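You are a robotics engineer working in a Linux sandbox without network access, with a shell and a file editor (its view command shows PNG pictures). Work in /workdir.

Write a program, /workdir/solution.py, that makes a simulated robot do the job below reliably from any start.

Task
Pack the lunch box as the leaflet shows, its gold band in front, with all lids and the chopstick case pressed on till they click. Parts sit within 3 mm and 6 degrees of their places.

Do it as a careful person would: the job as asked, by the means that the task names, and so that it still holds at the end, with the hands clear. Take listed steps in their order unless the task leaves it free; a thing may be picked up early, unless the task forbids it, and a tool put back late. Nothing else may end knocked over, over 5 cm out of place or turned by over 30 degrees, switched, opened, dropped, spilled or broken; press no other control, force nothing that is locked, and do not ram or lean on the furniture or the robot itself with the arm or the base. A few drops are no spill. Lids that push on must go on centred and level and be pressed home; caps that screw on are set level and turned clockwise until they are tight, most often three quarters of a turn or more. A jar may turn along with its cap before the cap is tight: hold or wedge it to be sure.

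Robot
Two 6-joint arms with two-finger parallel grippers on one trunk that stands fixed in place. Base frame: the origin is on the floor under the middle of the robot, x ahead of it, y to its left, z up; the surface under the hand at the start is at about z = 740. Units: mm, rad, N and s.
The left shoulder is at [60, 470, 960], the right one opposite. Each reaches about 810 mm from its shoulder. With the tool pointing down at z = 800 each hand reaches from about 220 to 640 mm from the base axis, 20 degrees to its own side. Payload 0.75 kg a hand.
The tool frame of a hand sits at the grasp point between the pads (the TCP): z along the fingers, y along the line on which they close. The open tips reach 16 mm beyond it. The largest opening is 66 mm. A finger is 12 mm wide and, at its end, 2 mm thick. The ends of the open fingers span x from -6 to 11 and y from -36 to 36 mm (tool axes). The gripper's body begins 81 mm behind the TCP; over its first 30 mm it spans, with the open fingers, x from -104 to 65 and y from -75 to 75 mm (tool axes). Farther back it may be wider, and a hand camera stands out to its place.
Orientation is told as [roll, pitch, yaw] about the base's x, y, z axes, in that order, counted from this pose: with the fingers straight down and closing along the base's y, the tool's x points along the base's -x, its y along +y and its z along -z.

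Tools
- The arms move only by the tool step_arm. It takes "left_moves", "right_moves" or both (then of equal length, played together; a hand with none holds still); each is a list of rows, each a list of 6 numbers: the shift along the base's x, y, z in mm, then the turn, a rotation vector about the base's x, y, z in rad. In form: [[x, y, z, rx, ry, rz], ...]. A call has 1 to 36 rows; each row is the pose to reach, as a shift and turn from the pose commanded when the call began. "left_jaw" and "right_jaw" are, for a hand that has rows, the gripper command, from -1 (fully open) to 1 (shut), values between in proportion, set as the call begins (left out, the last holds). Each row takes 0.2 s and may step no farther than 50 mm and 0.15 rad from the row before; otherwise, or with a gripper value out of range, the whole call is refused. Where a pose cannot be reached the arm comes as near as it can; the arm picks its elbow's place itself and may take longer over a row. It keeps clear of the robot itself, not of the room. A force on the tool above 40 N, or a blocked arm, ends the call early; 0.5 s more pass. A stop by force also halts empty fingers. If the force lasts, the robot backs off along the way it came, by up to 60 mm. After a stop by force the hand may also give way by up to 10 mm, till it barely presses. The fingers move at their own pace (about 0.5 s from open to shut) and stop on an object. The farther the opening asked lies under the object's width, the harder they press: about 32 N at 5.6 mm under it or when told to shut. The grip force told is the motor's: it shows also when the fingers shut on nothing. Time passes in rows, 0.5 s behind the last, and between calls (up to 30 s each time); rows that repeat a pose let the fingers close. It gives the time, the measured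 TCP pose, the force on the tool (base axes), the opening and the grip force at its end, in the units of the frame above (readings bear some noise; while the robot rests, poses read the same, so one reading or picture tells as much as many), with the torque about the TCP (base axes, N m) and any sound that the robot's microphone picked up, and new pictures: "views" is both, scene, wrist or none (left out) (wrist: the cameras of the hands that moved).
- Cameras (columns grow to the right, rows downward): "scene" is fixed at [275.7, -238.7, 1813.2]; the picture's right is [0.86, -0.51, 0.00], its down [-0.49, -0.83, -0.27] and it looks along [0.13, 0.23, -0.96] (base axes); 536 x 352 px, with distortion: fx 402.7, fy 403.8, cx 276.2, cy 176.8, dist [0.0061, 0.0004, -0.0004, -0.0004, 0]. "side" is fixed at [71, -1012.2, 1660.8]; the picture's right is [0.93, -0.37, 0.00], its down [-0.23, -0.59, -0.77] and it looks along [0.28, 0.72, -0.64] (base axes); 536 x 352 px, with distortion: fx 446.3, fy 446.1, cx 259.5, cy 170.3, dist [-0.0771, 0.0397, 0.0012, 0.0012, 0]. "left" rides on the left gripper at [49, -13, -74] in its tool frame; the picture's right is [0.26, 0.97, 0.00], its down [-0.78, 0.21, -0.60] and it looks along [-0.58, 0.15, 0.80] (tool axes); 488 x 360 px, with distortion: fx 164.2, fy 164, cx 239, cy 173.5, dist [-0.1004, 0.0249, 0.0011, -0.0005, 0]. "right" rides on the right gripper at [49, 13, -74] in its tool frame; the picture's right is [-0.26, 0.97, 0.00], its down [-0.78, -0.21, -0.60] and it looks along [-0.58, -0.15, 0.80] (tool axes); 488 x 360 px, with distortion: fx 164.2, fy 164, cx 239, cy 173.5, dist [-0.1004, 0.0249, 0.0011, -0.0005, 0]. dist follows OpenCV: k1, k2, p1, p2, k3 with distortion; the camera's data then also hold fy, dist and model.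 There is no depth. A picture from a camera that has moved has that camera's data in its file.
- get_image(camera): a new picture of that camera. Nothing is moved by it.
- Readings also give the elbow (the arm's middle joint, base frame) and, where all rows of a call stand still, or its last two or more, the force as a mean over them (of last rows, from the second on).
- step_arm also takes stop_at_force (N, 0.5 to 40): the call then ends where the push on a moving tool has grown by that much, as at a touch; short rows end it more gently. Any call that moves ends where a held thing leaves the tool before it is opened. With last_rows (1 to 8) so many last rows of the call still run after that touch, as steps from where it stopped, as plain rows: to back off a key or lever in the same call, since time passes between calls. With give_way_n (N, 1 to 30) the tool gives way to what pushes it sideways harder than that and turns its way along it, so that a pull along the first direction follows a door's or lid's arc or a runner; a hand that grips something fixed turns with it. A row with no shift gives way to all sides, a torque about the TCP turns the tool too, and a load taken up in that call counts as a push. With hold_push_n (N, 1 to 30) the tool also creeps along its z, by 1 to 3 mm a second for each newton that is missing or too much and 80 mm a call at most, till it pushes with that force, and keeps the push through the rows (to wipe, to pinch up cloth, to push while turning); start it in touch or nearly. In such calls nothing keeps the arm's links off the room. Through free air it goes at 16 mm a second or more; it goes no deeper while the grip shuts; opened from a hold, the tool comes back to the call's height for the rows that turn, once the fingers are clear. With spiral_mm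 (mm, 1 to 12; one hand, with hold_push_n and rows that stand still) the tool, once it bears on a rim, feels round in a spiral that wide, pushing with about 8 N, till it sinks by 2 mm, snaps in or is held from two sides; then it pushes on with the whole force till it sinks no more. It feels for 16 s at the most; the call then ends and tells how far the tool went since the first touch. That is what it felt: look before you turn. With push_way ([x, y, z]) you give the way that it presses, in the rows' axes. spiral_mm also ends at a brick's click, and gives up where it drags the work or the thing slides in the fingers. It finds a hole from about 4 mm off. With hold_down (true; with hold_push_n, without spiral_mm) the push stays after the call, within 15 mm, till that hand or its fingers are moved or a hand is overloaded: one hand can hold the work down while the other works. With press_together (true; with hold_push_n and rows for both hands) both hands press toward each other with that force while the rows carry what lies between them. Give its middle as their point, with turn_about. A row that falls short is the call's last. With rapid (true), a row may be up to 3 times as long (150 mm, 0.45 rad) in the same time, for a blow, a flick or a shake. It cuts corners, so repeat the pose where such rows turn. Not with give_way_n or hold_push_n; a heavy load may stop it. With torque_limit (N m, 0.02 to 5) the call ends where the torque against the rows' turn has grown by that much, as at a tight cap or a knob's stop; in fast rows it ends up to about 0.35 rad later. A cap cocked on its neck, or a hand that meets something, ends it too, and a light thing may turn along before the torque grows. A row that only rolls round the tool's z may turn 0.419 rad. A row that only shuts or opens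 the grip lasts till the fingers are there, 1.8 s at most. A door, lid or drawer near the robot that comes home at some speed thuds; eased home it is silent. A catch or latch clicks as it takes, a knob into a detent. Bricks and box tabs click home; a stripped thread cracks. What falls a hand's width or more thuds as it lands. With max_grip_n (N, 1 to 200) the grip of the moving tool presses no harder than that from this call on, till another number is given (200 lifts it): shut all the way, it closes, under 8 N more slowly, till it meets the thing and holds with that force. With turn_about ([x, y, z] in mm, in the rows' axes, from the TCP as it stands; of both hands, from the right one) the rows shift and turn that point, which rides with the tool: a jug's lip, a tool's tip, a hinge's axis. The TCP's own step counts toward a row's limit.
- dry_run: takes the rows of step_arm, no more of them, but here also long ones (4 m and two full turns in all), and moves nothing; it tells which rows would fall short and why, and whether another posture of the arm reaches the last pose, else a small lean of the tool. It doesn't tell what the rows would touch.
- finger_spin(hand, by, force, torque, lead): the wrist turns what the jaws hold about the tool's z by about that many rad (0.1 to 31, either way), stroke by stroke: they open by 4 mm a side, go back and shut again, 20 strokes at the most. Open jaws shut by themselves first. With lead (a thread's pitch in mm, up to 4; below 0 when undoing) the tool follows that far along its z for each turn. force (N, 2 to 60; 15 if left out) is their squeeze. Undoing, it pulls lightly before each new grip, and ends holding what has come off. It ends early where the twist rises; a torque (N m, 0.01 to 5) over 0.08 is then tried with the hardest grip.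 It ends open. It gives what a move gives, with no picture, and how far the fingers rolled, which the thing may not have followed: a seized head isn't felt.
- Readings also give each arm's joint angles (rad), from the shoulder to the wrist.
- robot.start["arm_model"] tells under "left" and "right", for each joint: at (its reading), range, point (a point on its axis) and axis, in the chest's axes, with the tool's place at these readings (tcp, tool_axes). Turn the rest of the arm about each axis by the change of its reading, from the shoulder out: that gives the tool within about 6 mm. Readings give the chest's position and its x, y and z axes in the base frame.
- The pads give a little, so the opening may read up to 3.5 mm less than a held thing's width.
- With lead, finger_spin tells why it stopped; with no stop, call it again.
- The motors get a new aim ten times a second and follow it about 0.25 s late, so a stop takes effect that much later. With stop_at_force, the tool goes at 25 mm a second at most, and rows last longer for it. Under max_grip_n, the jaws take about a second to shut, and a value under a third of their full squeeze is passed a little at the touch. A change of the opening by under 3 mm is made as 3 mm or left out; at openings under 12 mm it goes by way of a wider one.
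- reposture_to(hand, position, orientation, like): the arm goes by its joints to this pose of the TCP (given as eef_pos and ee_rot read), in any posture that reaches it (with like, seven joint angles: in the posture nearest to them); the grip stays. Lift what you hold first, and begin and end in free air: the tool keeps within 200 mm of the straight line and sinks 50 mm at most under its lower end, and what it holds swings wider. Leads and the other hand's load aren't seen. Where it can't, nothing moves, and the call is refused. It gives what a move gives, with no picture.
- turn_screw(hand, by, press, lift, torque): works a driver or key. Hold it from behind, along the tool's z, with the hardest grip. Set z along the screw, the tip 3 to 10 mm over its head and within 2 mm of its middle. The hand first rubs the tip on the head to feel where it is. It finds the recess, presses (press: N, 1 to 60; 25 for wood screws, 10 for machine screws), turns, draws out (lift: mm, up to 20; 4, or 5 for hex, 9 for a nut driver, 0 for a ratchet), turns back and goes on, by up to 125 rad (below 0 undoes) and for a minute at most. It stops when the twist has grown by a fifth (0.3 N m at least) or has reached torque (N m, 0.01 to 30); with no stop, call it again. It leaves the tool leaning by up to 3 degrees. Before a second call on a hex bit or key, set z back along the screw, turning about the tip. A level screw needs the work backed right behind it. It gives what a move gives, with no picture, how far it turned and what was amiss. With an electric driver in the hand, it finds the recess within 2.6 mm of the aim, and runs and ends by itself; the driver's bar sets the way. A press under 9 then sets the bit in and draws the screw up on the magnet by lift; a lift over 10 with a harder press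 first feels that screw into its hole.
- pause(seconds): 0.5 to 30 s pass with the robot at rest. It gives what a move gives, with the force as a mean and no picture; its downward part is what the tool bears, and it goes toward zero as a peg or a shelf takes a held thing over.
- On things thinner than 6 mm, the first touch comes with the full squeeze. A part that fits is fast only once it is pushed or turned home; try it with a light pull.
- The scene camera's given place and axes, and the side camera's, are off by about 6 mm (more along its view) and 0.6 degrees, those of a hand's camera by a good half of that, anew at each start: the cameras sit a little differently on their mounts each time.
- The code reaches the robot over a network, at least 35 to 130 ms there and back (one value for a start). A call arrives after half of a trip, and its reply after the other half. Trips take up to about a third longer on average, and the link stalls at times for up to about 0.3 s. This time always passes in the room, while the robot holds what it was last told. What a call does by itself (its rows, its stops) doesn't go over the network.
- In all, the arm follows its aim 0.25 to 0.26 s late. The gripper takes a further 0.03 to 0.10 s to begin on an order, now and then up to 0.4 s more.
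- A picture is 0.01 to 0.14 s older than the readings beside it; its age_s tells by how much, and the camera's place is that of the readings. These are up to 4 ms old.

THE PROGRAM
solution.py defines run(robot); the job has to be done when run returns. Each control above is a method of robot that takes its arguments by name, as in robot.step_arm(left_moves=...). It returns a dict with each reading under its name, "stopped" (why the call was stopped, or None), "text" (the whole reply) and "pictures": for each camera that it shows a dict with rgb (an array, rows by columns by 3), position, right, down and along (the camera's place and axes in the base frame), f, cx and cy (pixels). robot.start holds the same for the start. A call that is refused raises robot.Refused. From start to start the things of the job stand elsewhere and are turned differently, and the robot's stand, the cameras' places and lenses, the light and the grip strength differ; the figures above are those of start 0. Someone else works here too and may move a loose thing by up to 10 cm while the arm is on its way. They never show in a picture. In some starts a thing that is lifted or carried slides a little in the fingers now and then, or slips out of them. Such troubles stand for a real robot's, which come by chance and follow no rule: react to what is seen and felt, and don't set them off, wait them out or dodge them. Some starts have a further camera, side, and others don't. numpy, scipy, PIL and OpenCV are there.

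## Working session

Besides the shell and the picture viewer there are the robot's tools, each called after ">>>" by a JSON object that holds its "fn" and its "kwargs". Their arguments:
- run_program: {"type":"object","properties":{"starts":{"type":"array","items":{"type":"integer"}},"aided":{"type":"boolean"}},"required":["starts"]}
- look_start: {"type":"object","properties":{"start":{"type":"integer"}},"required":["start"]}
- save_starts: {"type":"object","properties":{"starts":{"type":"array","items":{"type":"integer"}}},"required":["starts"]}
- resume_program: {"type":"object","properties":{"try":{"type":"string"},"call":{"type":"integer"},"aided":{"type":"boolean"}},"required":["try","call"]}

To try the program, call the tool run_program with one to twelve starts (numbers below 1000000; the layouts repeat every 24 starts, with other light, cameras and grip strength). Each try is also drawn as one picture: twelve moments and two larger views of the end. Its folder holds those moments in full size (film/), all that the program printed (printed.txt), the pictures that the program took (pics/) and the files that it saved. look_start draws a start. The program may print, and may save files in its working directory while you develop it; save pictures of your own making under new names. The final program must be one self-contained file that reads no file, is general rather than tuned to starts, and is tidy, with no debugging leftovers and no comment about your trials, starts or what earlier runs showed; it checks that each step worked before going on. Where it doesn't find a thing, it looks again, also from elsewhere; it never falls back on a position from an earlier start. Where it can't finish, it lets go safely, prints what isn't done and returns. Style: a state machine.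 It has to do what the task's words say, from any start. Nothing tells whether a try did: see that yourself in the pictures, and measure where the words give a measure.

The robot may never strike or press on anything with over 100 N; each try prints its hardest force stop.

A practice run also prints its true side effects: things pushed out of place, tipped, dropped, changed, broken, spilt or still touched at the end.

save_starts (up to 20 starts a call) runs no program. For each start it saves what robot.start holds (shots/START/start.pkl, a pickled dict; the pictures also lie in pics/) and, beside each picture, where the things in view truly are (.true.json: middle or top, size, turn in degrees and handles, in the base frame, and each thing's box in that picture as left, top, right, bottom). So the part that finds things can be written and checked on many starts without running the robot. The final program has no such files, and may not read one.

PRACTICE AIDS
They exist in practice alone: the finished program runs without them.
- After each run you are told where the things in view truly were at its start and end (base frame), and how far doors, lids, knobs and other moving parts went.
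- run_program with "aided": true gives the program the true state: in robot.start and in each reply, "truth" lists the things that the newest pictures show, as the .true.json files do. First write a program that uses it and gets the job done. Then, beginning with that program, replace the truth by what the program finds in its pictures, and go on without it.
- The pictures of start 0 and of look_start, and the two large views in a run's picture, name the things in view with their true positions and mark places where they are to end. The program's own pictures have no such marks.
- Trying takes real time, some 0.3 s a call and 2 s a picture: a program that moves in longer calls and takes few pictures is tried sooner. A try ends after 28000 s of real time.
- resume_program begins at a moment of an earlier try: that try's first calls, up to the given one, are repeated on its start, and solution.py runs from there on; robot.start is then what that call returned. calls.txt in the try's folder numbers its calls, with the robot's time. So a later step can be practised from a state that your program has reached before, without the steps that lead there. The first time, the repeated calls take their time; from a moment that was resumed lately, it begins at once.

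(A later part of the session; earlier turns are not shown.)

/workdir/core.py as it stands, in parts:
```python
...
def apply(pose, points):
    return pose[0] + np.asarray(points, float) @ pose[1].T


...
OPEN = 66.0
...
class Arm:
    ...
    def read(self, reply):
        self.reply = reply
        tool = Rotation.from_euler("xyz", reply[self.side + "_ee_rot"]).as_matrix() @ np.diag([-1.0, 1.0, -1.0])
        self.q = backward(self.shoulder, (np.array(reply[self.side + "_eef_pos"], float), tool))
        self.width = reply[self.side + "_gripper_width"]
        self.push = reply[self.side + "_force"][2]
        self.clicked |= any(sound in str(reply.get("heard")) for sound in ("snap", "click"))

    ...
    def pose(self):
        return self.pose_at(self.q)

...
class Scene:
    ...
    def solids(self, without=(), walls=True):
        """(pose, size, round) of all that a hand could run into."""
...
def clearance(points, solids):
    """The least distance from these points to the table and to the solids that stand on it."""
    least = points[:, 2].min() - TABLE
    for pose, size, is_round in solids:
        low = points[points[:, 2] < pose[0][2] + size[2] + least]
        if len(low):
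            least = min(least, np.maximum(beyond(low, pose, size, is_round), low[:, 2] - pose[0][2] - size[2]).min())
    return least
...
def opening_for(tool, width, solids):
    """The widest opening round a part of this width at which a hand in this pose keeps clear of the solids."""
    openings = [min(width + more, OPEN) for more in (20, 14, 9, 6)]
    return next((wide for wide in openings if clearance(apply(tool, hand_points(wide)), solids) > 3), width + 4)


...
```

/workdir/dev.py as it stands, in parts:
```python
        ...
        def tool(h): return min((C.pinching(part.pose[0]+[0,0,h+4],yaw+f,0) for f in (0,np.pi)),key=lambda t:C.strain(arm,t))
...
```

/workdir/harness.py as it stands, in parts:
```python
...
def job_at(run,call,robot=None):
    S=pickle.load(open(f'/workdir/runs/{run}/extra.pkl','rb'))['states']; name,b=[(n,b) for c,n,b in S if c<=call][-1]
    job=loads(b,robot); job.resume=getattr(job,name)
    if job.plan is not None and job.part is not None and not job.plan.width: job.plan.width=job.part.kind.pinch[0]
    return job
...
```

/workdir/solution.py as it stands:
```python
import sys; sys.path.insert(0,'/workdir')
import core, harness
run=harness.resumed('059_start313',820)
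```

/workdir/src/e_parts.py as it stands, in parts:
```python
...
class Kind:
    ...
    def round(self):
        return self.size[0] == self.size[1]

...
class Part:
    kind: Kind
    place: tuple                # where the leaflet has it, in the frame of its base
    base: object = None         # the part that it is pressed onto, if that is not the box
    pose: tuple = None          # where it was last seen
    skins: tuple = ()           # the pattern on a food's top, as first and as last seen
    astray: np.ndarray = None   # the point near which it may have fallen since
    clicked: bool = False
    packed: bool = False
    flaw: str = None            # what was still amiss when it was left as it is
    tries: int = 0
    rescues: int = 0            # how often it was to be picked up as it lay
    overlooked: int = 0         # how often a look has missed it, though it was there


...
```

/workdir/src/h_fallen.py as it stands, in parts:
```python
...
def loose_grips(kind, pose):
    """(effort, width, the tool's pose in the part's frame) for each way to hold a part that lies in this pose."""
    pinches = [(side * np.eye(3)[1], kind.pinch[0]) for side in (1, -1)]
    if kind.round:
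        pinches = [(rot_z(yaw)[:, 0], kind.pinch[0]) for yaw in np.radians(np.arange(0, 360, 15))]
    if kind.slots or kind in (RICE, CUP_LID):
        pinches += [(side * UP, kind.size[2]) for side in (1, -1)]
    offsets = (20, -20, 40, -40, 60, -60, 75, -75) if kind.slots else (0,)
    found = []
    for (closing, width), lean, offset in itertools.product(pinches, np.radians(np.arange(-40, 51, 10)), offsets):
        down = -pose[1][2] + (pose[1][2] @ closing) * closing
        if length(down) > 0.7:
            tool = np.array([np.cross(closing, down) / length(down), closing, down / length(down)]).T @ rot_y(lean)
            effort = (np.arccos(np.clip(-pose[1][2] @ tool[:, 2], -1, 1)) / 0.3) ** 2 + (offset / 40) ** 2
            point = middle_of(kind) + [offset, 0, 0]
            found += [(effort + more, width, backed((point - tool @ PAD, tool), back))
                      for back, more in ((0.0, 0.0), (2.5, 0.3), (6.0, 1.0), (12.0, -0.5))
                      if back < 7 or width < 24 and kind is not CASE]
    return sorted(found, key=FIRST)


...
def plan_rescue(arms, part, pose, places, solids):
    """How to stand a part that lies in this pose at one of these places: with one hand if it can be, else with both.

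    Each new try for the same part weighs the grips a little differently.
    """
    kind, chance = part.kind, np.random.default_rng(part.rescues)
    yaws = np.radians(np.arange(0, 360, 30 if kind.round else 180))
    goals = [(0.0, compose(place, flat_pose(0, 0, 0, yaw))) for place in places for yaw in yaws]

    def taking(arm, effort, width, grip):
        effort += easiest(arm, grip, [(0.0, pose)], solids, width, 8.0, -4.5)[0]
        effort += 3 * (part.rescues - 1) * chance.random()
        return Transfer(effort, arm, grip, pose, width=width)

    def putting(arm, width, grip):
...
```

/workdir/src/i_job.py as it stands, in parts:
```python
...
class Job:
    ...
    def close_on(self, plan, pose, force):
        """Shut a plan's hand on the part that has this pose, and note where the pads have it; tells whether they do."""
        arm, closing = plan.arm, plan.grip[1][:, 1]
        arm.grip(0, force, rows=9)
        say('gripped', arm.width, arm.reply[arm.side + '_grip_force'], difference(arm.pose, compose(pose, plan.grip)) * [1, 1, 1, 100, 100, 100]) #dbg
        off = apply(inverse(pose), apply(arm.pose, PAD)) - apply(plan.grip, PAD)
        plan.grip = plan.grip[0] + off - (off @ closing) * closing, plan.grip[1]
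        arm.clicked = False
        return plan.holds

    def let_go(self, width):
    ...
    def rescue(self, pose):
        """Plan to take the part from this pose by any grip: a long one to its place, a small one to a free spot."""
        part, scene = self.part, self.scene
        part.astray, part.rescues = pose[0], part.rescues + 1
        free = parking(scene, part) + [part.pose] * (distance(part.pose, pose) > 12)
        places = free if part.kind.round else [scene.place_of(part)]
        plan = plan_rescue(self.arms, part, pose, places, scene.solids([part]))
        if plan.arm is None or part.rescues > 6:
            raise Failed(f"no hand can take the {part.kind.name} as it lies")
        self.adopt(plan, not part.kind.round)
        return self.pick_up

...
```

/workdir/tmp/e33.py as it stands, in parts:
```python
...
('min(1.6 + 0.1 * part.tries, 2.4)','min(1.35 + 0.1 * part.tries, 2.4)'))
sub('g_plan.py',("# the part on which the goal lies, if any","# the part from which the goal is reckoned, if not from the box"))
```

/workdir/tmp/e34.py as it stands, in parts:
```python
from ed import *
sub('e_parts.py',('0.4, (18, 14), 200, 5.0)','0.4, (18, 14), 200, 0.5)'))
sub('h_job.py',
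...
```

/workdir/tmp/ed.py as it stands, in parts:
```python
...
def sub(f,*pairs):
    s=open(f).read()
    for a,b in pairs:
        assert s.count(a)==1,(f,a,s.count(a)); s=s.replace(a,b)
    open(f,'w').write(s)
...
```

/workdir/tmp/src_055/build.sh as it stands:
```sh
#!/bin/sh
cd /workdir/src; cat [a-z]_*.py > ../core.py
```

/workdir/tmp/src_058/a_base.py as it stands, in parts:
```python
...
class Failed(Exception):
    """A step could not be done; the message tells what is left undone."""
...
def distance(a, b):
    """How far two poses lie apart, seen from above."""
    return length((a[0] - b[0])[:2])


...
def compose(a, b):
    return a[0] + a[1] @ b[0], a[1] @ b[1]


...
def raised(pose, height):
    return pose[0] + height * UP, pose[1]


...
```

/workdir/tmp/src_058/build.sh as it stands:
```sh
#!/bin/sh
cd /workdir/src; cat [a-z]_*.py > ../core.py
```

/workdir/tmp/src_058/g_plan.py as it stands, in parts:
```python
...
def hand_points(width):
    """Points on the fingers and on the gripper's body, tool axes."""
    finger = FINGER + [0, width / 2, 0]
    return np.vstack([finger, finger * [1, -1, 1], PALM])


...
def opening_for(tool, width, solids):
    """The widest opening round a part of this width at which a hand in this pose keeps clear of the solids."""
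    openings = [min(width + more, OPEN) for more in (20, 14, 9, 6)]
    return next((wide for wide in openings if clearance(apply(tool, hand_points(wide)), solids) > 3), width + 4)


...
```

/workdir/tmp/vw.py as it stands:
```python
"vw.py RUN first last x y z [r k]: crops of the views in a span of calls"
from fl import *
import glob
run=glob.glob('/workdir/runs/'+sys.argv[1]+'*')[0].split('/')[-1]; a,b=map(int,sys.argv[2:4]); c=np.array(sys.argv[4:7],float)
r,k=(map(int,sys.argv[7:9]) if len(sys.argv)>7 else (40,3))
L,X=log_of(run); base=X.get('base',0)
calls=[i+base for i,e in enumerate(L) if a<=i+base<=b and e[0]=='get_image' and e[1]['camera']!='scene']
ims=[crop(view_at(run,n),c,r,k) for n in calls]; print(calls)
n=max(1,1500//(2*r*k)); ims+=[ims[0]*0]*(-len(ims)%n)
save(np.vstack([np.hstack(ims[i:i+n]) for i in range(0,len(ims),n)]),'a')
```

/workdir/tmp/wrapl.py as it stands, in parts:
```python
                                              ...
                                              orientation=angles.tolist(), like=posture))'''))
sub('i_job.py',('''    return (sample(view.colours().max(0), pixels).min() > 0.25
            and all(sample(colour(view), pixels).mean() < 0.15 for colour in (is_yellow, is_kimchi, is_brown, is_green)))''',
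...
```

```bash
cd /workdir; cat > tmp/e1.py <<'EOF'
from ed import *
sub('g_plan.py',
('''    """The widest opening round a part of this width at which a hand in this pose keeps clear of the solids."""
    openings = [min(width + more, OPEN) for more in (20, 14, 9, 6)]
    return next((wide for wide in openings if clearance(apply(tool, hand_points(wide)), solids) > 3), width + 4)
''','''    """The widest opening round a part of this width at which a hand in this pose keeps clear, and straddles no wall."""
    opening = width + 4
    for wide in (min(width + more, OPEN) for more in (6, 9, 14, 20)):
        gap = clearance(apply(tool, hand_points(wide)), solids)
        if gap < -0.5:
            break
        opening = wide if gap > 3 else opening
    return opening
'''))
sub('i_job.py',
('''        arm.clicked = False
        return plan.holds
''','''        arm.clicked = False
        return plan.holds and (self.part.kind.edible or arm.width < plan.width + 3)
'''))
EOF
cd tmp; python e1.py; cd ..; sh src/build.sh; cat harness.py | sed -n 1,200p; cat tmp/rs.sh
```

```text
import pickle, traceback, numpy as np, builtins
np.set_printoptions(suppress=True,precision=1,linewidth=170)
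class Proxy:
    def __init__(s,robot):
        s._r=robot; s.start=robot.start; s.Refused=robot.Refused; s.log=[('start',None,robot.start)]; s.f=open('dbg.txt','w'); s.extra={}; s.t=0; s.base=0
    def __getattr__(s,n):
        f=getattr(s._r,n)
        def g(**k):
            r=f(**k); s.log.append((n,k,r)); s.t=r.get('time_s',s.t)
            if r.get('stopped'): s.say('STOPPED',r['stopped'])
            for key in r:
                if key not in s.start and not key.endswith('mean force') and 'allow a turn' not in key and key not in('stopped','text','pictures','taken','truth') and 'stopped in' not in key and 'stops so far' not in key: s.say('KEY',key,r[key])
            for l in r.get('text','').split('\n'):
                if 'click' in l or 'thud' in l or 'slip' in l: s.say('TEXT',l)
            return r
        return g
    def say(s,*a): print(f'[{len(s.log)-1+s.base} {s.t:.0f}s]',*a,file=s.f,flush=True)
class Pk(pickle.Pickler):
    def persistent_id(s,o):
        import core
        if isinstance(o,Proxy): return ('robot',)
        if isinstance(o,core.Kind): return ('kind',o.name)
        if isinstance(o,dict) and 'text' in o and 'pictures' in o: return ('reply',{k:v for k,v in o.items() if k not in('pictures','truth')})
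def dumps(o):
    import io; f=io.BytesIO(); Pk(f).dump(o); return f.getvalue()
def loads(b,robot=None):
    import io,core
    class U(pickle.Unpickler):
        def persistent_load(s,p):
            if p[0]=='robot': return robot
            if p[0]=='reply': return p[1]
            return next(k for k in vars(core).values() if isinstance(k,core.Kind) and k.name==p[1])
    return U(io.BytesIO(b)).load()
def job_at(run,call,robot=None):
    S=pickle.load(open(f'/workdir/runs/{run}/extra.pkl','rb'))['states']; name,b=[(n,b) for c,n,b in S if c<=call][-1]
    job=loads(b,robot); job.resume=getattr(job,name)
    if job.plan is not None and job.part is not None and not job.plan.width: job.plan.width=job.part.kind.pinch[0]
    return job
def resumed(run,call,fn=None):
    def go(robot):
        import core
        job=job_at(run,call,robot); robot.base=call
        for a in job.arms: a.read(robot.start)
        try: (fn or core.Job.run)(job)
        except core.Failed as e: print('Not done',e)
    return wrap(go)
def wrap(fn):
    def run(robot):
        p=Proxy(robot); builtins.say=p.say; builtins.extra=p.extra
        builtins.remember=lambda job,state: p.extra.setdefault('states',[]).append((len(p.log)-1+p.base,state.__name__,(job.__dict__.pop('resume',0),dumps(job))[1]))
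        try: fn(p)
        except Exception: traceback.print_exc(file=p.f); print(traceback.format_exc()[-900:])
        p.extra['base']=p.base; p.extra.pop('scene',None); pickle.dump(p.log,open('log.pkl','wb')); pickle.dump(p.extra,open('extra.pkl','wb')); p.f.close()
    return run
def truths(robot,name,reply=None):
    return [t for t in (reply or robot.start)['truth'] if t['name']==name]
TRUE={'croquette':'small croquette','rice roll':'rice roll slice','box lid':'lunch box lid'}
def dropping(p=1.0,kinds=None,skip=True,lift=10.0,tip=0.0):
    "practice only: open the hand once for each part somewhere on its way, to try the recovery"
    import core as C
    rng=np.random.default_rng(); done=set(); old=C.Job.carry
    def carry(self):
        part,plan,arm=self.part,self.plan,self.plan.arm
        key=self.scene.parts.index(part)
        if key in done or plan.base is part or not plan.final or (kinds and part.kind.name not in kinds): return old(self)
        done.add(key)
        if rng.random()>p: return old(self)
        hover=self.above(C.compose(self.goal,plan.grip),plan.grip,lift); share=rng.random()
        path=arm.line(arm.pose,hover,25); n=int(share*len(path))
        if min(arm.margin(arm.pose_at(q)) for q in path)<0: return old(self)
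        if n: arm.follow(path[:n])
        back=None
        if tip:
            back=C.raised(arm.pose,30); arm.move(back)
            for _ in range(200):
                a=rng.uniform(0,2*np.pi); R=C.turn(tip*rng.uniform(.7,1)*np.array([np.cos(a),np.sin(a),0]))@arm.pose[1]
                g=self.above((arm.pose[0],R),plan.grip,lift)
                if min(arm.margin(arm.pose_at(q),2.5) for q in arm.line(back,g,15))>5: arm.move(C.raised(g,10),g,pace=15); path=[arm.aim]; n=0; break
        at=arm.pose[0]
        try:
            rows=[q+arm.lag(q,arm.way) for q in (path[n:]+path[-1:]*3)[:3]]
            arm.send(rows,**{arm.side+'_jaw':float(np.clip(1-(arm.width+6)/33,-1,1))})
        except C.Stopped: pass
        arm.restart(); arm.grip(C.OPEN); self.robot.pause(seconds=2)
        if back: arm.move(C.raised(arm.pose,30),back,pace=15)
        T=self.robot.get_image(camera='scene')['truth']+self.robot.get_image(camera=arm.side)['truth']
        T=[t for t in T if t['name']==TRUE.get(part.kind.name,part.kind.name)]
        others=[o for o in self.scene.of(part.kind) if o is not part]
        T=[t for t in T if not any(C.length(o.pose[0][:2]-t['centre'][:2])<12 for o in others)]
        t=T[0] if T else None
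        say('DROP',part.kind.name,round(share,2),at,'box',round(float(C.beyond(at,self.scene.box,C.BOX))),'->',t and (t['centre'],t['yaw'],t['tilt'],round(float(C.beyond(np.array(t['centre']),self.scene.box,C.BOX)))))
        self.stops=0
        if skip and (t is None or t['tilt']>8):
            self.taken=False; part.packed=True; part.flaw='skipped'; part.pose=C.flat_pose(*(t['centre'][:2] if t else (700,700)),744)
            if part.kind is C.CUP:
                l=next(o for o in self.scene.parts if o.base is part); l.packed=True; l.flaw='skipped'
            return self.next_step
        raise C.Stopped('dropped')
    C.Job.carry=carry
def truth_of(job,part,arm):
    import core as C
    T=job.robot.get_image(camera='scene')['truth']+job.robot.get_image(camera=arm.side)['truth']
    T=[t for t in T if t['name']==TRUE.get(part.kind.name,part.kind.name)]
    others=[o for o in job.scene.of(part.kind) if o is not part]
    if others and len({tuple(t['centre']) for t in T})>1:
        d=lambda t: C.length(C.apply(others[0].pose,others[0].kind.size[2]/2*C.UP)-t['centre'])
        return max(T,key=d)
    T=[t for t in T if not any(C.length(o.pose[0][:2]-t['centre'][:2])<12 for o in others)]
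    return T[0] if T else None
def let_fall(job,rng,low=0.1):
    "practice only: carry the held part some way toward its place and open the hand"
    import core as C
    part,plan,arm=job.part,job.plan,job.plan.arm
    place=C.compose(job.scene.box,(part.base or part).place) if part.kind is C.CUP_LID and plan.final else job.goal
    hover=job.above((place[0]+job.goal[1]@plan.grip[0],job.goal[1]@plan.grip[1]),plan.grip,35.0); share=rng.uniform(low,1)
    path=arm.line(arm.pose,hover,25); n=int(share*len(path))
    if n: arm.follow(path[:n])
    try:
        rows=[q+arm.lag(q,arm.way) for q in (path[n:]+path[-1:]*3)[:3]]
        arm.send(rows,**{arm.side+'_jaw':float(np.clip(1-(arm.width+6)/33,-1,1))})
    except C.Stopped: pass
    arm.restart(); arm.grip(C.OPEN); job.robot.pause(seconds=2)
    return share
def collect(which):
    def f(job):
        import core as C
        rng=np.random.default_rng(); extra['falls']=[]
        for i in which:
            part=job.part=job.scene.parts[i]; state=job.approach
            try:
                for _ in range(8):
                    if state.__name__=='carry': break
                    if state.__name__=='next_step': state=job.approach
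                    state=state()
                else: continue
                arm=job.plan.arm; share=let_fall(job,rng); job.taken=False; at=arm.pose[0]
                t=truth_of(job,part,arm); say('DROP',part.kind.name,round(share,2),t)
                if t is None: continue
                c=np.array(t['centre']); a=job.nearest_first(c)[0]; job.use(a); calls=[]
                for h,back,aside in ((260,30,0),(170,0,0),(170,110,0),(170,30,110),(170,-70,0),(170,30,-110)):
                    k=1.5 if max(part.kind.size)>100 else 1
                    pose=C.view_pose(a,c,h*k,back*k,aside*k); up=job.above(pose,room=30.0)
                    C.travel(a,max(pose,up,key=lambda p:p[0][2])); a.look(); calls.append(len(job.robot.log)-1+job.robot.base)
                extra['falls'].append(dict(i=i,truth=t,calls=calls,at=at,job=dumps(job)))
                part.pose=C.flat_pose(*(c-part.kind.size[2]/2*C.UP),np.radians(t['yaw']))
            except (C.Failed,C.Stopped) as e:
                say('SKIP',part.kind.name,e); job.taken=False
                for a in job.arms: a.restart(); a.grip(C.OPEN)
    return f

def drill(only,p=1.0,lift=10.0,tip=0.0):
    "practice only: pack just these parts (by index), dropping each once"
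    def f(job):
        import core as C
        dropping(p,None,False,lift,tip)
        for i,part in enumerate(job.scene.parts):
            if i not in only and not part.packed: part.packed=True
        job.reviews=3; job.resume=job.next_step; C.Job.run(job)
    return f
#!/bin/sh
# rs.sh RUN CALL [python expr for f]
cat > /workdir/solution.py <<P
import sys; sys.path.insert(0,'/workdir')
import core, harness
run=harness.resumed('$1',$2${3:+,$3})
P
```

```bash
cd /workdir; sh tmp/rs.sh 060_start313 1066
```

```text
(no output)
```

>>> {"fn": "resume_program", "kwargs": {"try": "060_start313", "call": 1066, "aided": true}}

```text
start 313: the program ran to its end; ended at 2567 s after 388 calls; force stops 0; side effects: none; picture: runs/061_start313/film.png
truly, at the start (base frame, mm): lunch box middle [557.0, -67.0, 767.0], turned -85.0 degrees; long divider middle [630.0, 204.0, 767.0], turned -88.0 degrees; short divider middle [582.0, 203.0, 767.0], turned -88.0 degrees; small croquette middle [405.0, 267.0, 757.0], turned -88.0 degrees; small croquette middle [485.0, 269.0, 757.0], turned -88.0 degrees; chicken bite middle [408.0, 198.0, 760.0], turned -88.0 degrees; chicken bite middle [488.0, 200.0, 760.0], turned -88.0 degrees; rice roll slice middle [410.0, 131.0, 755.0], turned -88.0 degrees; rice roll slice middle [490.0, 133.0, 755.0], turned -88.0 degrees; kimchi cup middle [402.0, 34.0, 754.0], turned 53.0 degrees; kimchi cup middle [392.0, -63.0, 754.0], turned 96.0 degrees; cup lid middle [349.0, -150.0, 745.0], turned -177.0 degrees; cup lid middle [405.0, -224.0, 745.0], turned -94.0 degrees; lunch box lid middle [631.0, -357.0, 757.0], turned -68.0 degrees; chopstick case middle [430.0, -382.0, 749.0], turned 71.0 degrees;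 steel food tray middle [448.0, 200.0, 745.0], turned -88.0 degrees
truly, at the end (base frame, mm): lunch box middle [376.0, -49.0, 767.0], turned -92.0 degrees; long divider middle [376.0, -48.0, 767.0], turned -92.0 degrees; short divider middle [376.0, -49.0, 767.0], turned -2.0 degrees; small croquette middle [419.0, 32.0, 757.0], turned -92.0 degrees; small croquette middle [419.0, -22.0, 757.0], turned -91.0 degrees; chicken bite middle [418.0, -128.0, 760.0], turned -101.0 degrees; chicken bite middle [417.0, -80.0, 760.0], turned -93.0 degrees; rice roll slice middle [337.0, 36.0, 755.0], turned -92.0 degrees; rice roll slice middle [335.0, -16.0, 755.0], turned -93.0 degrees; kimchi cup middle [330.0, -78.0, 758.0], turned 20.0 degrees; kimchi cup middle [331.0, -128.0, 758.0], turned 125.0 degrees; cup lid middle [610.0, -458.0, 756.0], turned 139.0 degrees; cup lid middle [394.0, -132.0, 767.0], turned -100.0 degrees; lunch box lid middle [631.0, -357.0, 757.0], turned -68.0 degrees; chopstick case middle [430.0, -382.0, 749.0], turned 71.0 degrees; steel food tray middle [448.0, 200.0, 745.0], turned -88.0 degrees
truly, parts that move: pizza box lid flap turns from 90 (shut) to 0 (open) degrees: 0 at the start, 0 to 0 on the way, 0 at the end
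Giving up: no hand can take the cup lid as it lies.
Not done: the cup lid is not packed.
Not done: the cup lid is not packed.
Not done: the box lid is not packed.
Not done: the chopstick case is not packed.
```

```bash
cd /workdir; grep -v "skin \|nudge\|level\|groove" runs/061_start313/dbg.txt | cut -c1-150 | head -110
```

```text
[1066 0s] STATE search_fallen cup lid
[1084 1945s] fallen? 0.69 (array([342.5, -63.5, 772.1]), array([0.1, 0.2, 1. ]))
[1102 1972s] box right [0.3 0.6 0.  0. ] 0.97 69 27.7
[1102 1972s] FALLEN cup lid 0.66 (array([342.2, -62.9, 771.6]), 12)
[1102 1972s]   short False 367.8266623512437 1.2155325855763177
[1102 1972s] plan right 2.2 [-0.3 -1.2 10.9] 12.0 False
[1102 1972s] STATE pick_up cup lid
[1106 1982s]   refit [-1.  -0.3  1.6 -1.7  0.2  0. ] 0.77 43
[1109 1987s]   sink 4.0 [-0.1  0.8 -2.1] [0.9, 0.6, 3.5] 60.5
[1110 1988s]   sink 8.0 [-0.8 -0.  -6.7] [0.9, 0.4, 2.8] 60.5
[1111 1989s]   sink 12.0 [ -0.5   0.2 -10.6] [0.1, 0.3, 4.7] 60.5
[1112 1990s]   sink 1.5 [-1.2 -0.9 -2.3] [-4.2, -5.6, 1.9] 60.5
[1113 1991s]   sink 3.0 [-0.6 -0.4 -2.5] [-1.8, -1.5, 2.7] 60.5
[1114 1992s]   sink 4.5 [-0.4 -0.  -2.9] [-1.0, -0.3, 3.0] 60.5
[1115 1993s]   sink 6.0 [-0.5 -0.1 -3.7] [0.2, 1.0, 3.9] 60.5
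[1116 1994s]   sink 7.5 [-1.1 -0.8 -6.3] [0.4, -0.4, 2.6] 60.5
[1117 1996s]   sink 9.0 [-1.1 -0.7 -7.3] [0.6, 0.4, 3.4] 60.5
[1118 1996s]   sink 10.5 [-1.1 -1.3 -8.9] [-1.3, -3.3, 4.6] 60.5
[1119 1998s]   sink 12.0 [-0.9 -0.9 -9.6] [0.0, -0.4, 5.2] 60.5
[1120 2001s] gripped 46.1 6.8 [-2.8 -2.9 -5.4 -1.2  0.9  0.1]
[1122 2004s] STATE carry cup lid
[1122 2004s] dip 0.9
[1123 2007s] STOPPED stopped in row 7 (right hand): the held thing left the tool; the commanded pose is now the measured one
[1123 2007s] STATE recover cup lid
[1129 2015s] box right [-0.4 -0.5  0.1  0.1] 0.94 78 31.6
[1129 2015s] STATE search_part cup lid
[1129 2015s] STATE search_fallen cup lid
[1147 2040s] fallen? 0.53 (array([ 397.7, -120.5,  772. ]), array([ 0.9,  0. , -0.4]))
[1165 2067s] box right [-0.5 -0.5 -0.   0.2] 0.96 65 36.2
[1165 2067s] FALLEN cup lid 0.63 (array([ 398.2, -118.7,  771.7]), 114)
[1165 2067s]   meeting 140
[1165 2067s]   short False 118.75536421907805 2.5239485914971125
[1165 2067s] plan right 6.9 [0. 0. 5.] 114.0 False
[1165 2067s] STATE pick_up cup lid
[1169 2090s]   refit [-1.   0.4 -0.3 -0.5 -2.5 -1.4] 0.5 26
[1172 2095s]   sink 4.0 [-1.7 -0.3 -4.6] [-5.7, -4.6, 2.4] 50.6
[1173 2096s]   sink 8.0 [-1.6  0.  -4.8] [-7.2, -7.2, 10.9] 51.0
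[1177 2100s]   sink 1.5 [-0.8  0.7  3.6] [-4.6, -4.2, 8.4] 50.3
[1178 2101s]   sink 3.0 [-0.8  0.8  3.6] [-2.1, -2.6, 10.2] 50.4
[1179 2102s]   sink 4.5 [-0.8  0.9  3.6] [-2.3, -1.2, 13.0] 50.4
[1180 2103s]   sink 6.0 [-0.7  0.8  3.6] [-4.8, -4.7, 15.0] 50.4
[1183 2108s] STATE search_fallen cup lid
[1201 2133s] fallen? 0.55 (array([ 398.5, -119. ,  771.2]), array([ 0.9,  0.1, -0.4]))
[1219 2160s] box right [0.4 0.2 0.  0. ] 0.94 63 36.4
[1219 2160s] FALLEN cup lid 0.7 (array([ 398.7, -119.2,  771.2]), 113)
[1219 2160s]   meeting 140
[1219 2160s]   short False 119.20943401168634 3.0145038454855895
[1219 2160s] plan right 7.6 [-2.2 -0.6  4. ] 113.0 False
[1219 2160s] STATE pick_up cup lid
[1223 2182s]   refit [ 0.3 -1.  -0.6  0.3 -1.7  0.2] 0.5 26
[1226 2187s]   sink 4.0 [-0.9 -1.1 -5.6] [-4.6, -5.9, 1.7] 50.7
[1227 2188s]   sink 8.0 [-0.3 -0.  -8.7] [-0.7, -0.9, 3.5] 50.7
[1228 2189s]   sink 12.0 [ -0.    0.3 -11.3] [0.6, -0.5, 2.7] 50.7
[1229 2190s]   sink 16.0 [ -0.8  -0.3 -15.5] [0.1, 0.6, 2.8] 50.7
[1230 2192s]   sink 20.0 [ -1.    0.2 -18.3] [0.4, 0.2, 4.8] 50.6
[1231 2192s]   sink 24.0 [ -0.6   0.8 -20.1] [0.0, 1.9, 7.0] 50.4
[1232 2194s]   sink 28.0 [ -1.2   1.5 -22.7] [-4.6, -2.6, 9.3] 50.2
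[1236 2198s]   sink 1.5 [-7.2 11.9  2.6] [6.4, 12.7, 7.9] 49.8
[1237 2199s]   sink 3.0 [-7.4 11.5  2.6] [-2.6, 2.2, 7.1] 49.8
[1238 2200s]   sink 4.5 [-7.3 11.4  2.8] [1.8, 7.3, 8.4] 49.8
[1239 2201s]   sink 6.0 [-7.3 11.4  2.6] [6.2, 11.9, 11.8] 49.8
[1242 2206s] STATE search_fallen cup lid
[1260 2231s] fallen? 0.53 (array([ 398.4, -126.9,  771.1]), array([ 0.9,  0.2, -0.4]))
[1278 2258s] box right [ 0.  -5.4  0.1 -0.9] 0.96 64 36.1
[1278 2258s] FALLEN cup lid 0.63 (array([ 398.3, -126.4,  770.8]), 113)
[1278 2258s]   meeting 124
[1278 2258s]   short False 126.45187142077584 1.4903813295617834
[1278 2258s] plan right 7.9 [-2.4  0.   4.4] 103.0 False
[1278 2258s] STATE pick_up cup lid
[1282 2280s]   refit [-0.5 -1.1  2.1  0.1 -1.3 -0.3] 0.88 45
[1285 2285s]   sink 4.0 [-1.7  0.8 -2.2] [1.3, 0.1, 3.4] 50.7
[1286 2286s]   sink 8.0 [-1.5  1.4 -6.6] [0.2, 0.0, 2.9] 50.7
[1287 2287s]   sink 12.0 [-1.4  1.5 -7. ] [-0.5, -1.6, 8.5] 50.8
[1288 2288s]   sink 16.0 [-1.3  1.3 -6.9] [1.0, -2.2, 13.4] 50.8
[1289 2289s]   sink 1.5 [3.  0.4 8.8] [1.9, -0.8, 10.0] 50.1
[1290 2290s]   sink 3.0 [2.9 0.6 8.9] [-0.2, -0.6, 11.1] 50.1
[1291 2291s]   sink 4.5 [-6.1 -2.5 -3.2] [-3.9, -2.6, 2.6] 50.7
[1292 2292s]   sink 6.0 [-2.7 -0.2 -5.4] [-4.1, -3.1, 2.4] 50.7
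[1293 2294s]   sink 7.5 [-2.7  0.  -7.7] [-3.0, -3.4, 2.7] 50.7
[1294 2294s]   sink 9.0 [-2.9 -0.2 -8.7] [-5.2, -4.9, 2.6] 50.7
[1295 2296s]   sink 10.5 [ -3.7   0.7 -10.9] [-6.9, -5.4, 3.6] 50.7
[1296 2297s]   sink 12.0 [ -3.1   0.7 -12.2] [-4.4, -4.4, 2.3] 50.7
[1297 2298s]   sink 13.5 [ -3.1   1.2 -13.4] [-4.0, -3.2, 3.7] 50.7
[1300 2302s] STATE search_fallen cup lid
[1318 2327s] fallen? 0.52 (array([ 398.5, -126.4,  770.7]), array([ 0.9,  0.2, -0.4]))
[1336 2355s] box right [ 0.2 -0.  -0.   0.1] 0.95 63 35.4
[1336 2355s] FALLEN cup lid 0.69 (array([ 398.4, -125.8,  770.7]), 113)
[1336 2355s]   meeting 110
[1336 2355s]   short False 204.78446952298438 1.5236488532154153
[1336 2355s] plan right 7.3 [0. 0. 5.] 114.0 False
[1336 2355s] STATE pick_up cup lid
[1340 2376s]   refit [-0.8 -0.8  1.2  0.5 -1.6  0.5] 0.49 26
[1343 2380s]   sink 4.0 [-0.1 -0.5 -3.7] [0.2, 1.2, 3.9] 50.7
[1344 2382s]   sink 8.0 [ 0.  -0.4 -7.1] [1.2, 0.8, 3.7] 50.7
[1345 2383s]   sink 12.0 [  2.4  -3.5 -11. ] [1.0, 1.2, 3.7] 50.7
[1346 2384s]   sink 16.0 [  2.1  -4.1 -14.6] [-0.2, 1.4, 3.3] 50.7
[1347 2385s]   sink 20.0 [  2.8  -5.2 -18.2] [0.3, 0.1, 2.6] 50.7
[1348 2386s]   sink 24.0 [  3.9  -5.4 -21. ] [1.5, 0.4, 4.3] 50.6
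[1349 2387s]   sink 28.0 [  4.8  -6.5 -23.6] [2.6, 1.5, 6.2] 50.4
[1350 2388s]   sink 32.0 [  5.3  -6.3 -24.9] [2.1, 2.7, 8.3] 50.2
[1351 2389s]   sink 36.0 [  5.8  -6.1 -25.8] [-2.0, -1.1, 10.8] 50.1
[1355 2393s]   sink 1.5 [5.8 1.  8.8] [4.8, 3.0, 8.4] 49.9
[1356 2394s]   sink 3.0 [5.7 0.9 8.8] [5.7, 5.1, 12.4] 49.9
[1357 2395s]   sink 4.5 [5.7 0.8 8.7] [7.7, 8.7, 13.0] 49.9
[1358 2396s]   sink 6.0 [5.6 0.7 8.7] [2.9, 3.7, 14.1] 49.8
[1361 2401s] STATE search_fallen cup lid
[1379 2426s] fallen? 0.51 (array([ 393.2, -130.6,  771.2]), array([ 0.9,  0.1, -0.4]))
[1397 2453s] box right [-4.  -3.4 -0.  -2.2] 0.94 64 37.9
[1397 2453s] FALLEN cup lid 0.67 (array([ 392.9, -129.8,  770.3]), 114)
[1397 2453s]   meeting 144
```

```bash
cd /workdir; for d in runs/036* runs/041* runs/049* runs/051* runs/056* runs/059*; do n=$(grep -c "STATE search_fallen" $d/dbg.txt); [ $n -gt 0 ] && { echo -n "$d: "; grep "FALLEN\|FAILED" $d/dbg.txt | sed 's/.*FALLEN //; s/(array(//' | tr '\n' ';'; echo; }; done; ls -d runs/036* runs/041* runs/049* runs/051* runs/056* runs/059* | wc -l; grep -v "skin \|nudge\|level\|groove\|sink" runs/061_start313/dbg.txt | tail -14 | cut -c1-150
```

```text
runs/049_start214: croquette 0.82 [340.2, -13.9, 744. ]), 0);croquette 0.84 [338.6, -14.4, 744.2]), 0);croquette 0.84 [335.4,  -6.3, 743.9]), 0);croquette 0.7 [331.5,  -0.4, 743.9]), 0);croquette 0.67 [341.2,   4.1, 743.9]), 0);croquette 0.23 [631.2,  45.2, 769.8]), 180);croquette 0.72 [358.3,   5.6, 753.3]), 2);[1075 1866s] FAILED no hand can take the croquette as it lies;
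runs/051_start220: chicken bite 0.83 [416.5, 119.6, 763.8]), 97);chicken bite 0.89 [ 453.7, -328.5,  750.5]), 0);
runs/051_start302: chicken bite 0.91 [300. , 285.1, 743.8]), 0);
runs/051_start303: kimchi cup 0.52 [ 367.5, -326.5,  757.6]), 84);kimchi cup 0.45 [256.6, -37.8, 786. ]), 175);kimchi cup 0.2 [466.7, 244.1, 770.8]), 116);kimchi cup 0.53 [ 367.4, -326.4,  757.7]), 84);kimchi cup 0.54 [ 367.3, -326.6,  757.4]), 84);kimchi cup 0.45 [ 650.5, -296.9,  759.2]), 74);kimchi cup 0.71 [376.8, 168.4, 744.2]), 0);
runs/056_start306: chicken bite 0.91 [514.1, 123.5, 743.9]), 0);[838 1485s] FAILED no hand can bring the rice roll to its place;
runs/059_start313: rice roll 0.76 [387. ,  14.7, 774.6]), 75);rice roll 0.35 [ 473.5, -124.9,  774.1]), 104);rice roll 0.35 [767.5, 190.8, 763.1]), 180);[985 1826s] FAILED the rice roll is not found again;
runs/059_start314: kimchi cup 0.74 [ 659.9, -217.3,  740. ]), 0);
runs/059_start321: box lid 0.94 [ 485.5, -246.7,  738.2]), 1);
56
[1397 2453s] box right [-4.  -3.4 -0.  -2.2] 0.94 64 37.9
[1397 2453s] FALLEN cup lid 0.67 (array([ 392.9, -129.8,  770.3]), 114)
[1397 2453s]   meeting 144
[1397 2453s]   short False 129.96539743605106 1.8376650516213058
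[1397 2453s] plan right 8.6 [0. 0. 5.] 124.0 False
[1397 2453s] STATE pick_up cup lid
[1401 2476s]   refit [-1.9 -0.4  2.7  0.2 -0.6  0.2] 0.45 25
[1416 2495s] STATE search_fallen cup lid
[1434 2520s] fallen? 0.49 (array([ 393.1, -130.5,  770.6]), array([ 0.9,  0.1, -0.4]))
[1452 2547s] box right [-0.   0.2 -0.  -0. ] 0.96 64 37.8
[1452 2547s] FALLEN cup lid 0.69 (array([ 393.1, -130.1,  770.8]), 114)
[1452 2547s]   meeting 142
[1452 2547s] FAILED no hand can take the cup lid as it lies
[1452 2547s] STATE finish cup lid
```

```bash
cd /workdir/tmp; python vw.py 061 1147 1225 398 -120 770 70 2
```

```text
[1147, 1150, 1153, 1156, 1159, 1162, 1165, 1169, 1186, 1189, 1192, 1195, 1198, 1201, 1204, 1207, 1210, 1213, 1216, 1219, 1223]
```

View /workdir/tmp/a.png

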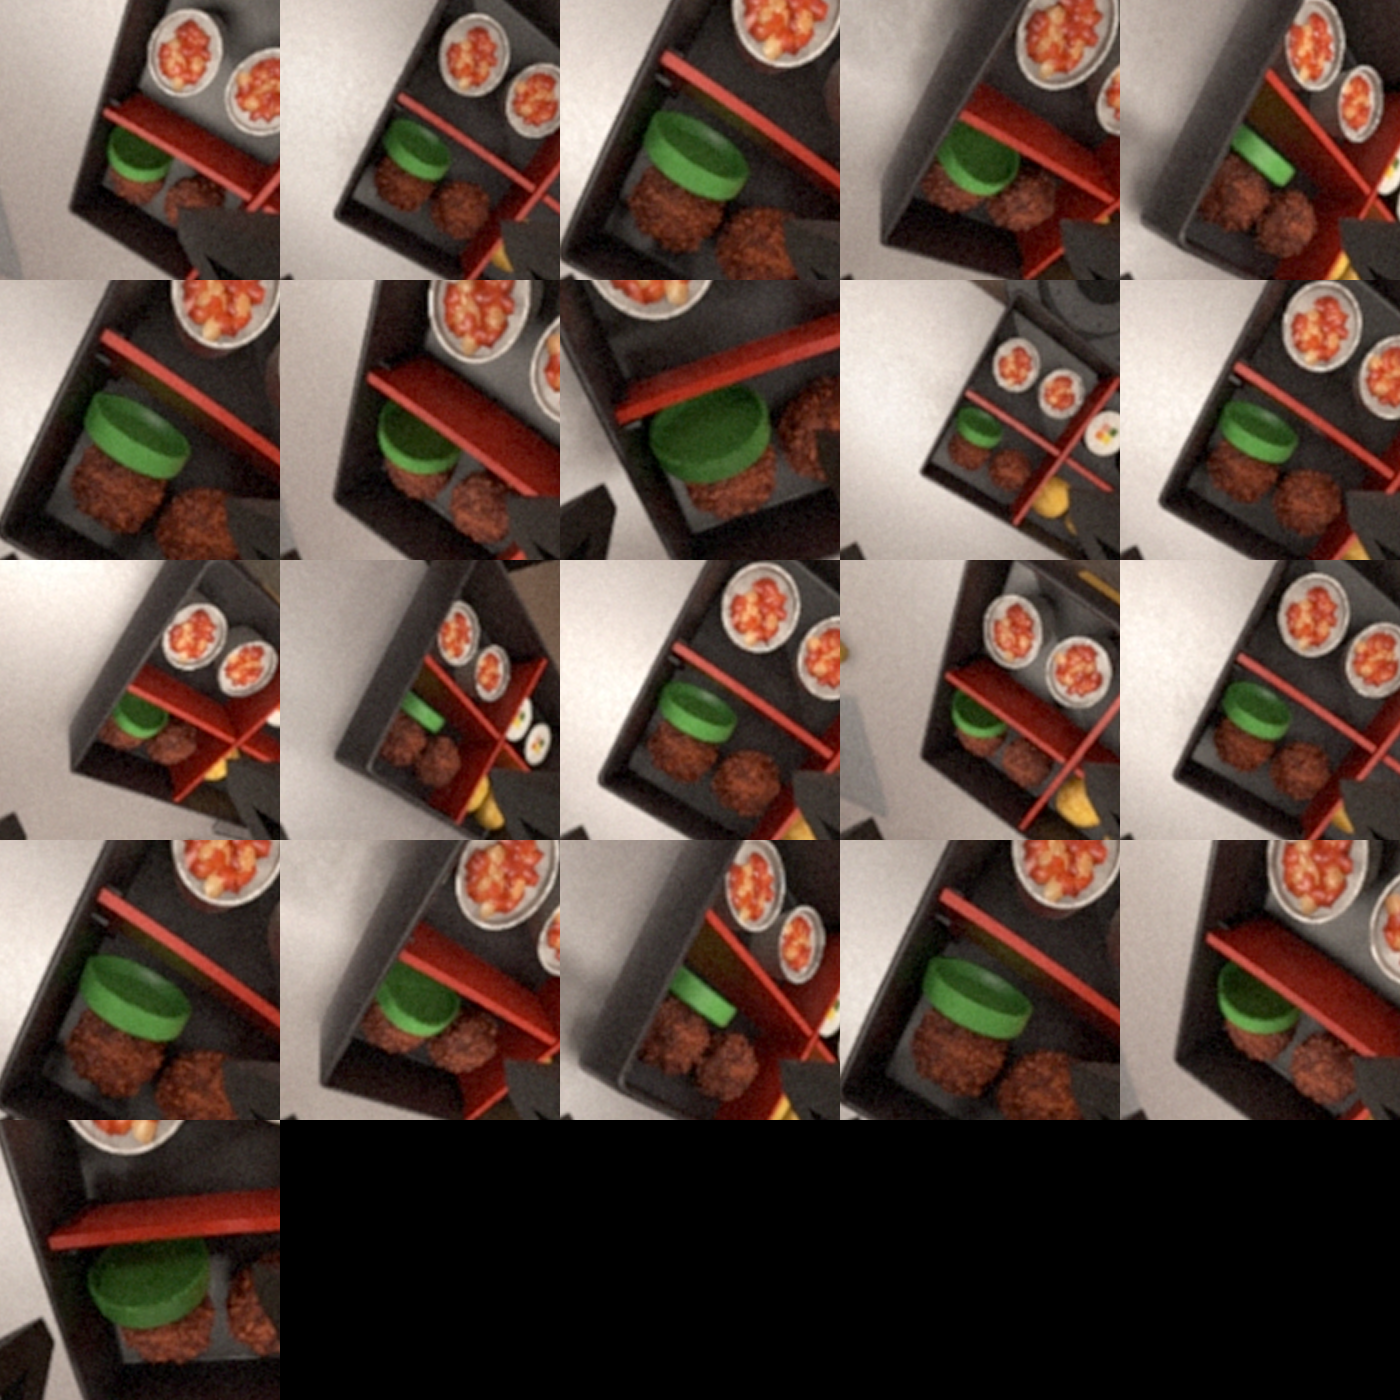

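```bash
cd /workdir; grep -n "rescues" src/*.py; grep -n "def swivel" -A4 src/a_base.py; grep -n "def backed" -A4 src/a_base.py; cat > tmp/e1.py <<'EOF'
from ed import *
sub('h_fallen.py',
('''((0.0, 0.0), (2.5, 0.3), (6.0, 1.0), (12.0, -0.5))''','''((0.0, 0.0), (2.5, 0.3), (6.0, 1.0), (12.0, -0.5), (18.0, 0.7))'''),
('''    Each new try for the same part weighs the grips a little differently.
    """
    kind, chance = part.kind, np.random.default_rng(part.rescues)
''','''    Grips are shunned that are like those already tried on it there.
    """
    kind = part.kind
'''),
('''        effort += 3 * (part.rescues - 1) * chance.random()
''','''        tool = compose(pose, grip)
        effort += sum(2 * (tool[1][:, 1] @ tried[1][:, 1]) ** 8 * (1 + max(tool[1][:, 2] @ tried[1][:, 2], 0) ** 40)
                      for tried in part.rescues if distance(tool, tried) < 30)
'''))
sub('e_parts.py',
('''    rescues: int = 0            # how often it was to be picked up as it lay
''','''    rescues: tuple = ()         # the poses of the hand with which it was to be picked up as it lay
'''))
sub('i_job.py',
('''        part.astray, part.rescues = pose[0], part.rescues + 1
''','''        part.astray = pose[0]
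'''),
('''part.rescues > 6:
            raise Failed(f"no hand can take the {part.kind.name} as it lies")
''','''len(part.rescues) > 8:
            raise Failed(f"no hand can take the {part.kind.name} as it lies")
        part.rescues += compose(pose, plan.grip),
'''))
EOF
cd tmp; python e1.py; cd ..; sh src/build.sh
python - <<'EOF'
s=open('/workdir/harness.py').read()
if 'isinstance(p.rescues,int)' not in s:
    s=s.replace("    if job.plan is not None and job.part","    for p in job.scene.parts if job.scene else ():\n        if isinstance(p.rescues,int): p.rescues=()\n    if job.plan is not None and job.part")
    open('/workdir/harness.py','w').write(s)
EOF
cat > tmp/t6.py <<'EOF'
from rep import *
import time
def show(run,call):
    job=harness.job_at(run,call); pose=job.plan.start; part=job.part; part.rescues=()
    for i in range(5):
        t=time.time()
        try: job.rescue(pose)
        except C.Failed as e: print(e); break
        p=job.plan; tool=C.compose(pose,p.grip); S=job.scene.solids([part])
        print(p.arm.side,round(p.effort,1),p.width,C.apply(p.grip,C.PAD),'closing',tool[1][:,1],'z',tool[1][:,2],'gap',round(C.clearance(C.apply(tool,C.hand_points(p.width)),S),1),'open',C.opening_for(C.raised(tool,6),p.width,S),p.onward is not None,round(time.time()-t,1))
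show('061_start313',1165); show('060_start313',1102)
EOF
cd tmp; python t6.py
```

```text
src/e_parts.py:148:    rescues: int = 0            # how often it was to be picked up as it lay
src/h_fallen.py:233:    kind, chance = part.kind, np.random.default_rng(part.rescues)
src/h_fallen.py:239:        effort += 3 * (part.rescues - 1) * chance.random()
src/i_job.py:813:        part.astray, part.rescues = pose[0], part.rescues + 1
src/i_job.py:817:        if plan.arm is None or part.rescues > 6:
75:def swivel(a, b):
76-    """How far two poses are turned against each other, seen from above."""
77-    return abs(wrap(yaw_of(a) - yaw_of(b)))
78-
79-
106:def backed(tool, way):
107-    """A tool pose drawn back along the fingers."""
108-    return tool[0] - way * tool[1][:, 2], tool[1]
109-
110-
right 4.5 10 [-14.8 -10.2   5. ] closing [-0.9 -0.   0.4] z [-0.4 -0.  -0.9] gap 3.8 open 30 True 12.3
right 6.7 47 [0. 0. 5.] closing [-0.1  1.  -0.1] z [ 0.  -0.1 -1. ] gap -2.0 open 51 True 12.7
right 8.3 10 [-12.8 -12.7   5. ] closing [-0.9 -0.   0.4] z [-0.4  0.2 -0.9] gap 2.7 open 30 True 12.6
right 8.5 47 [0. 0. 5.] closing [0.  1.  0.2] z [-0.2  0.2 -1. ] gap -1.6 open 51 True 12.5
right 9.3 47 [-5.6 -1.5  3.5] closing [-0.2  0.9 -0.3] z [-0.1 -0.3 -0.9] gap 0.3 open 51 True 12.7
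right 8.8 47 [-1.4  0.8 10.8] closing [-0.4  0.9  0.1] z [-0.2  0.  -1. ] gap -1.8 open 51 False 7.1
right 9.8 47 [-0.2 -0.   7.5] closing [-0.9  0.3  0.4] z [-0.4 -0.  -0.9] gap -1.8 open 51 False 8.6
right 10.0 47 [-0.1  0.5  7.4] closing [ 0.3  0.9 -0.2] z [-0.2 -0.2 -1. ] gap -1.9 open 51 False 8.1
right 11.1 47 [-0.1 -0.1  7.5] closing [-0.8 -0.4  0.4] z [-0.5 -0.1 -0.9] gap -1.9 open 51 False 7.3
right 12.7 47 [-0.2  0.1  7.5] closing [-0.4  0.9  0.1] z [-0.4 -0.1 -0.9] gap -1.9 open 51 False 12.5
```

```bash
cd /workdir; sh tmp/rs.sh 061_start313 1129
```

```text
(no output)
```

>>> {"fn": "resume_program", "kwargs": {"try": "061_start313", "call": 1129, "aided": true}}

```text
start 313: the program ran to its end; ended at 2727 s after 480 calls; force stops 0; side effects: none; picture: runs/062_start313/film.png
truly, at the start (base frame, mm): lunch box middle [557.0, -67.0, 767.0], turned -85.0 degrees; long divider middle [630.0, 204.0, 767.0], turned -88.0 degrees; short divider middle [582.0, 203.0, 767.0], turned -88.0 degrees; small croquette middle [405.0, 267.0, 757.0], turned -88.0 degrees; small croquette middle [485.0, 269.0, 757.0], turned -88.0 degrees; chicken bite middle [408.0, 198.0, 760.0], turned -88.0 degrees; chicken bite middle [488.0, 200.0, 760.0], turned -88.0 degrees; rice roll slice middle [410.0, 131.0, 755.0], turned -88.0 degrees; rice roll slice middle [490.0, 133.0, 755.0], turned -88.0 degrees; kimchi cup middle [402.0, 34.0, 754.0], turned 53.0 degrees; kimchi cup middle [392.0, -63.0, 754.0], turned 96.0 degrees; cup lid middle [349.0, -150.0, 745.0], turned -177.0 degrees; cup lid middle [405.0, -224.0, 745.0], turned -94.0 degrees; lunch box lid middle [631.0, -357.0, 757.0], turned -68.0 degrees; chopstick case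 middle [430.0, -382.0, 749.0], turned 71.0 degrees; steel food tray middle [448.0, 200.0, 745.0], turned -88.0 degrees
truly, at the end (base frame, mm): lunch box middle [374.0, -38.0, 767.0], turned -90.0 degrees; long divider middle [375.0, -38.0, 767.0], turned -90.0 degrees; short divider middle [375.0, -38.0, 767.0], turned 0.0 degrees; small croquette middle [416.0, 44.0, 757.0], turned -90.0 degrees; small croquette middle [417.0, -5.0, 757.0], turned -91.0 degrees; chicken bite middle [416.0, -120.0, 760.0], turned -92.0 degrees; chicken bite middle [417.0, -68.0, 760.0], turned -90.0 degrees; rice roll slice middle [333.0, 45.0, 755.0], turned -90.0 degrees; rice roll slice middle [334.0, -7.0, 755.0], turned -90.0 degrees; kimchi cup middle [333.0, -68.0, 758.0], turned 27.0 degrees; cup lid middle [333.0, -118.0, 771.0], turned -132.0 degrees; cup lid middle [333.0, -68.0, 771.0], turned -31.0 degrees; lunch box lid middle [374.0, -38.0, 804.0], turned 90.0 degrees; chopstick case middle [374.0, -38.0, 824.0], turned 90.0 degrees; pizza box left lid wing middle [413.0, -627.0, 741.0], turned to 0.0 degrees (shut 90.0, open 0.0); pizza box lid flap middle [508.0, -529.0, 741.0], turned to 0.0 degrees (shut 90.0, open 0.0)
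truly, parts that move: pizza box lid flap turns from 90 (shut) to 0 (open) degrees: 0 at the start, 0 to 0 on the way, 0 at the end; pizza box right lid wing turns from 90 (shut) to 0 (open) degrees: 0 at the start, 0 to 0 on the way, 0 at the end; pizza box lid turns from 90 (shut) to 0 (open) degrees: -0 at the start, -0 to -0 on the way, -0 at the end; pizza box left lid wing turns from 90 (shut) to 0 (open) degrees: 0 at the start, 0 to 0 on the way, 0 at the end
```

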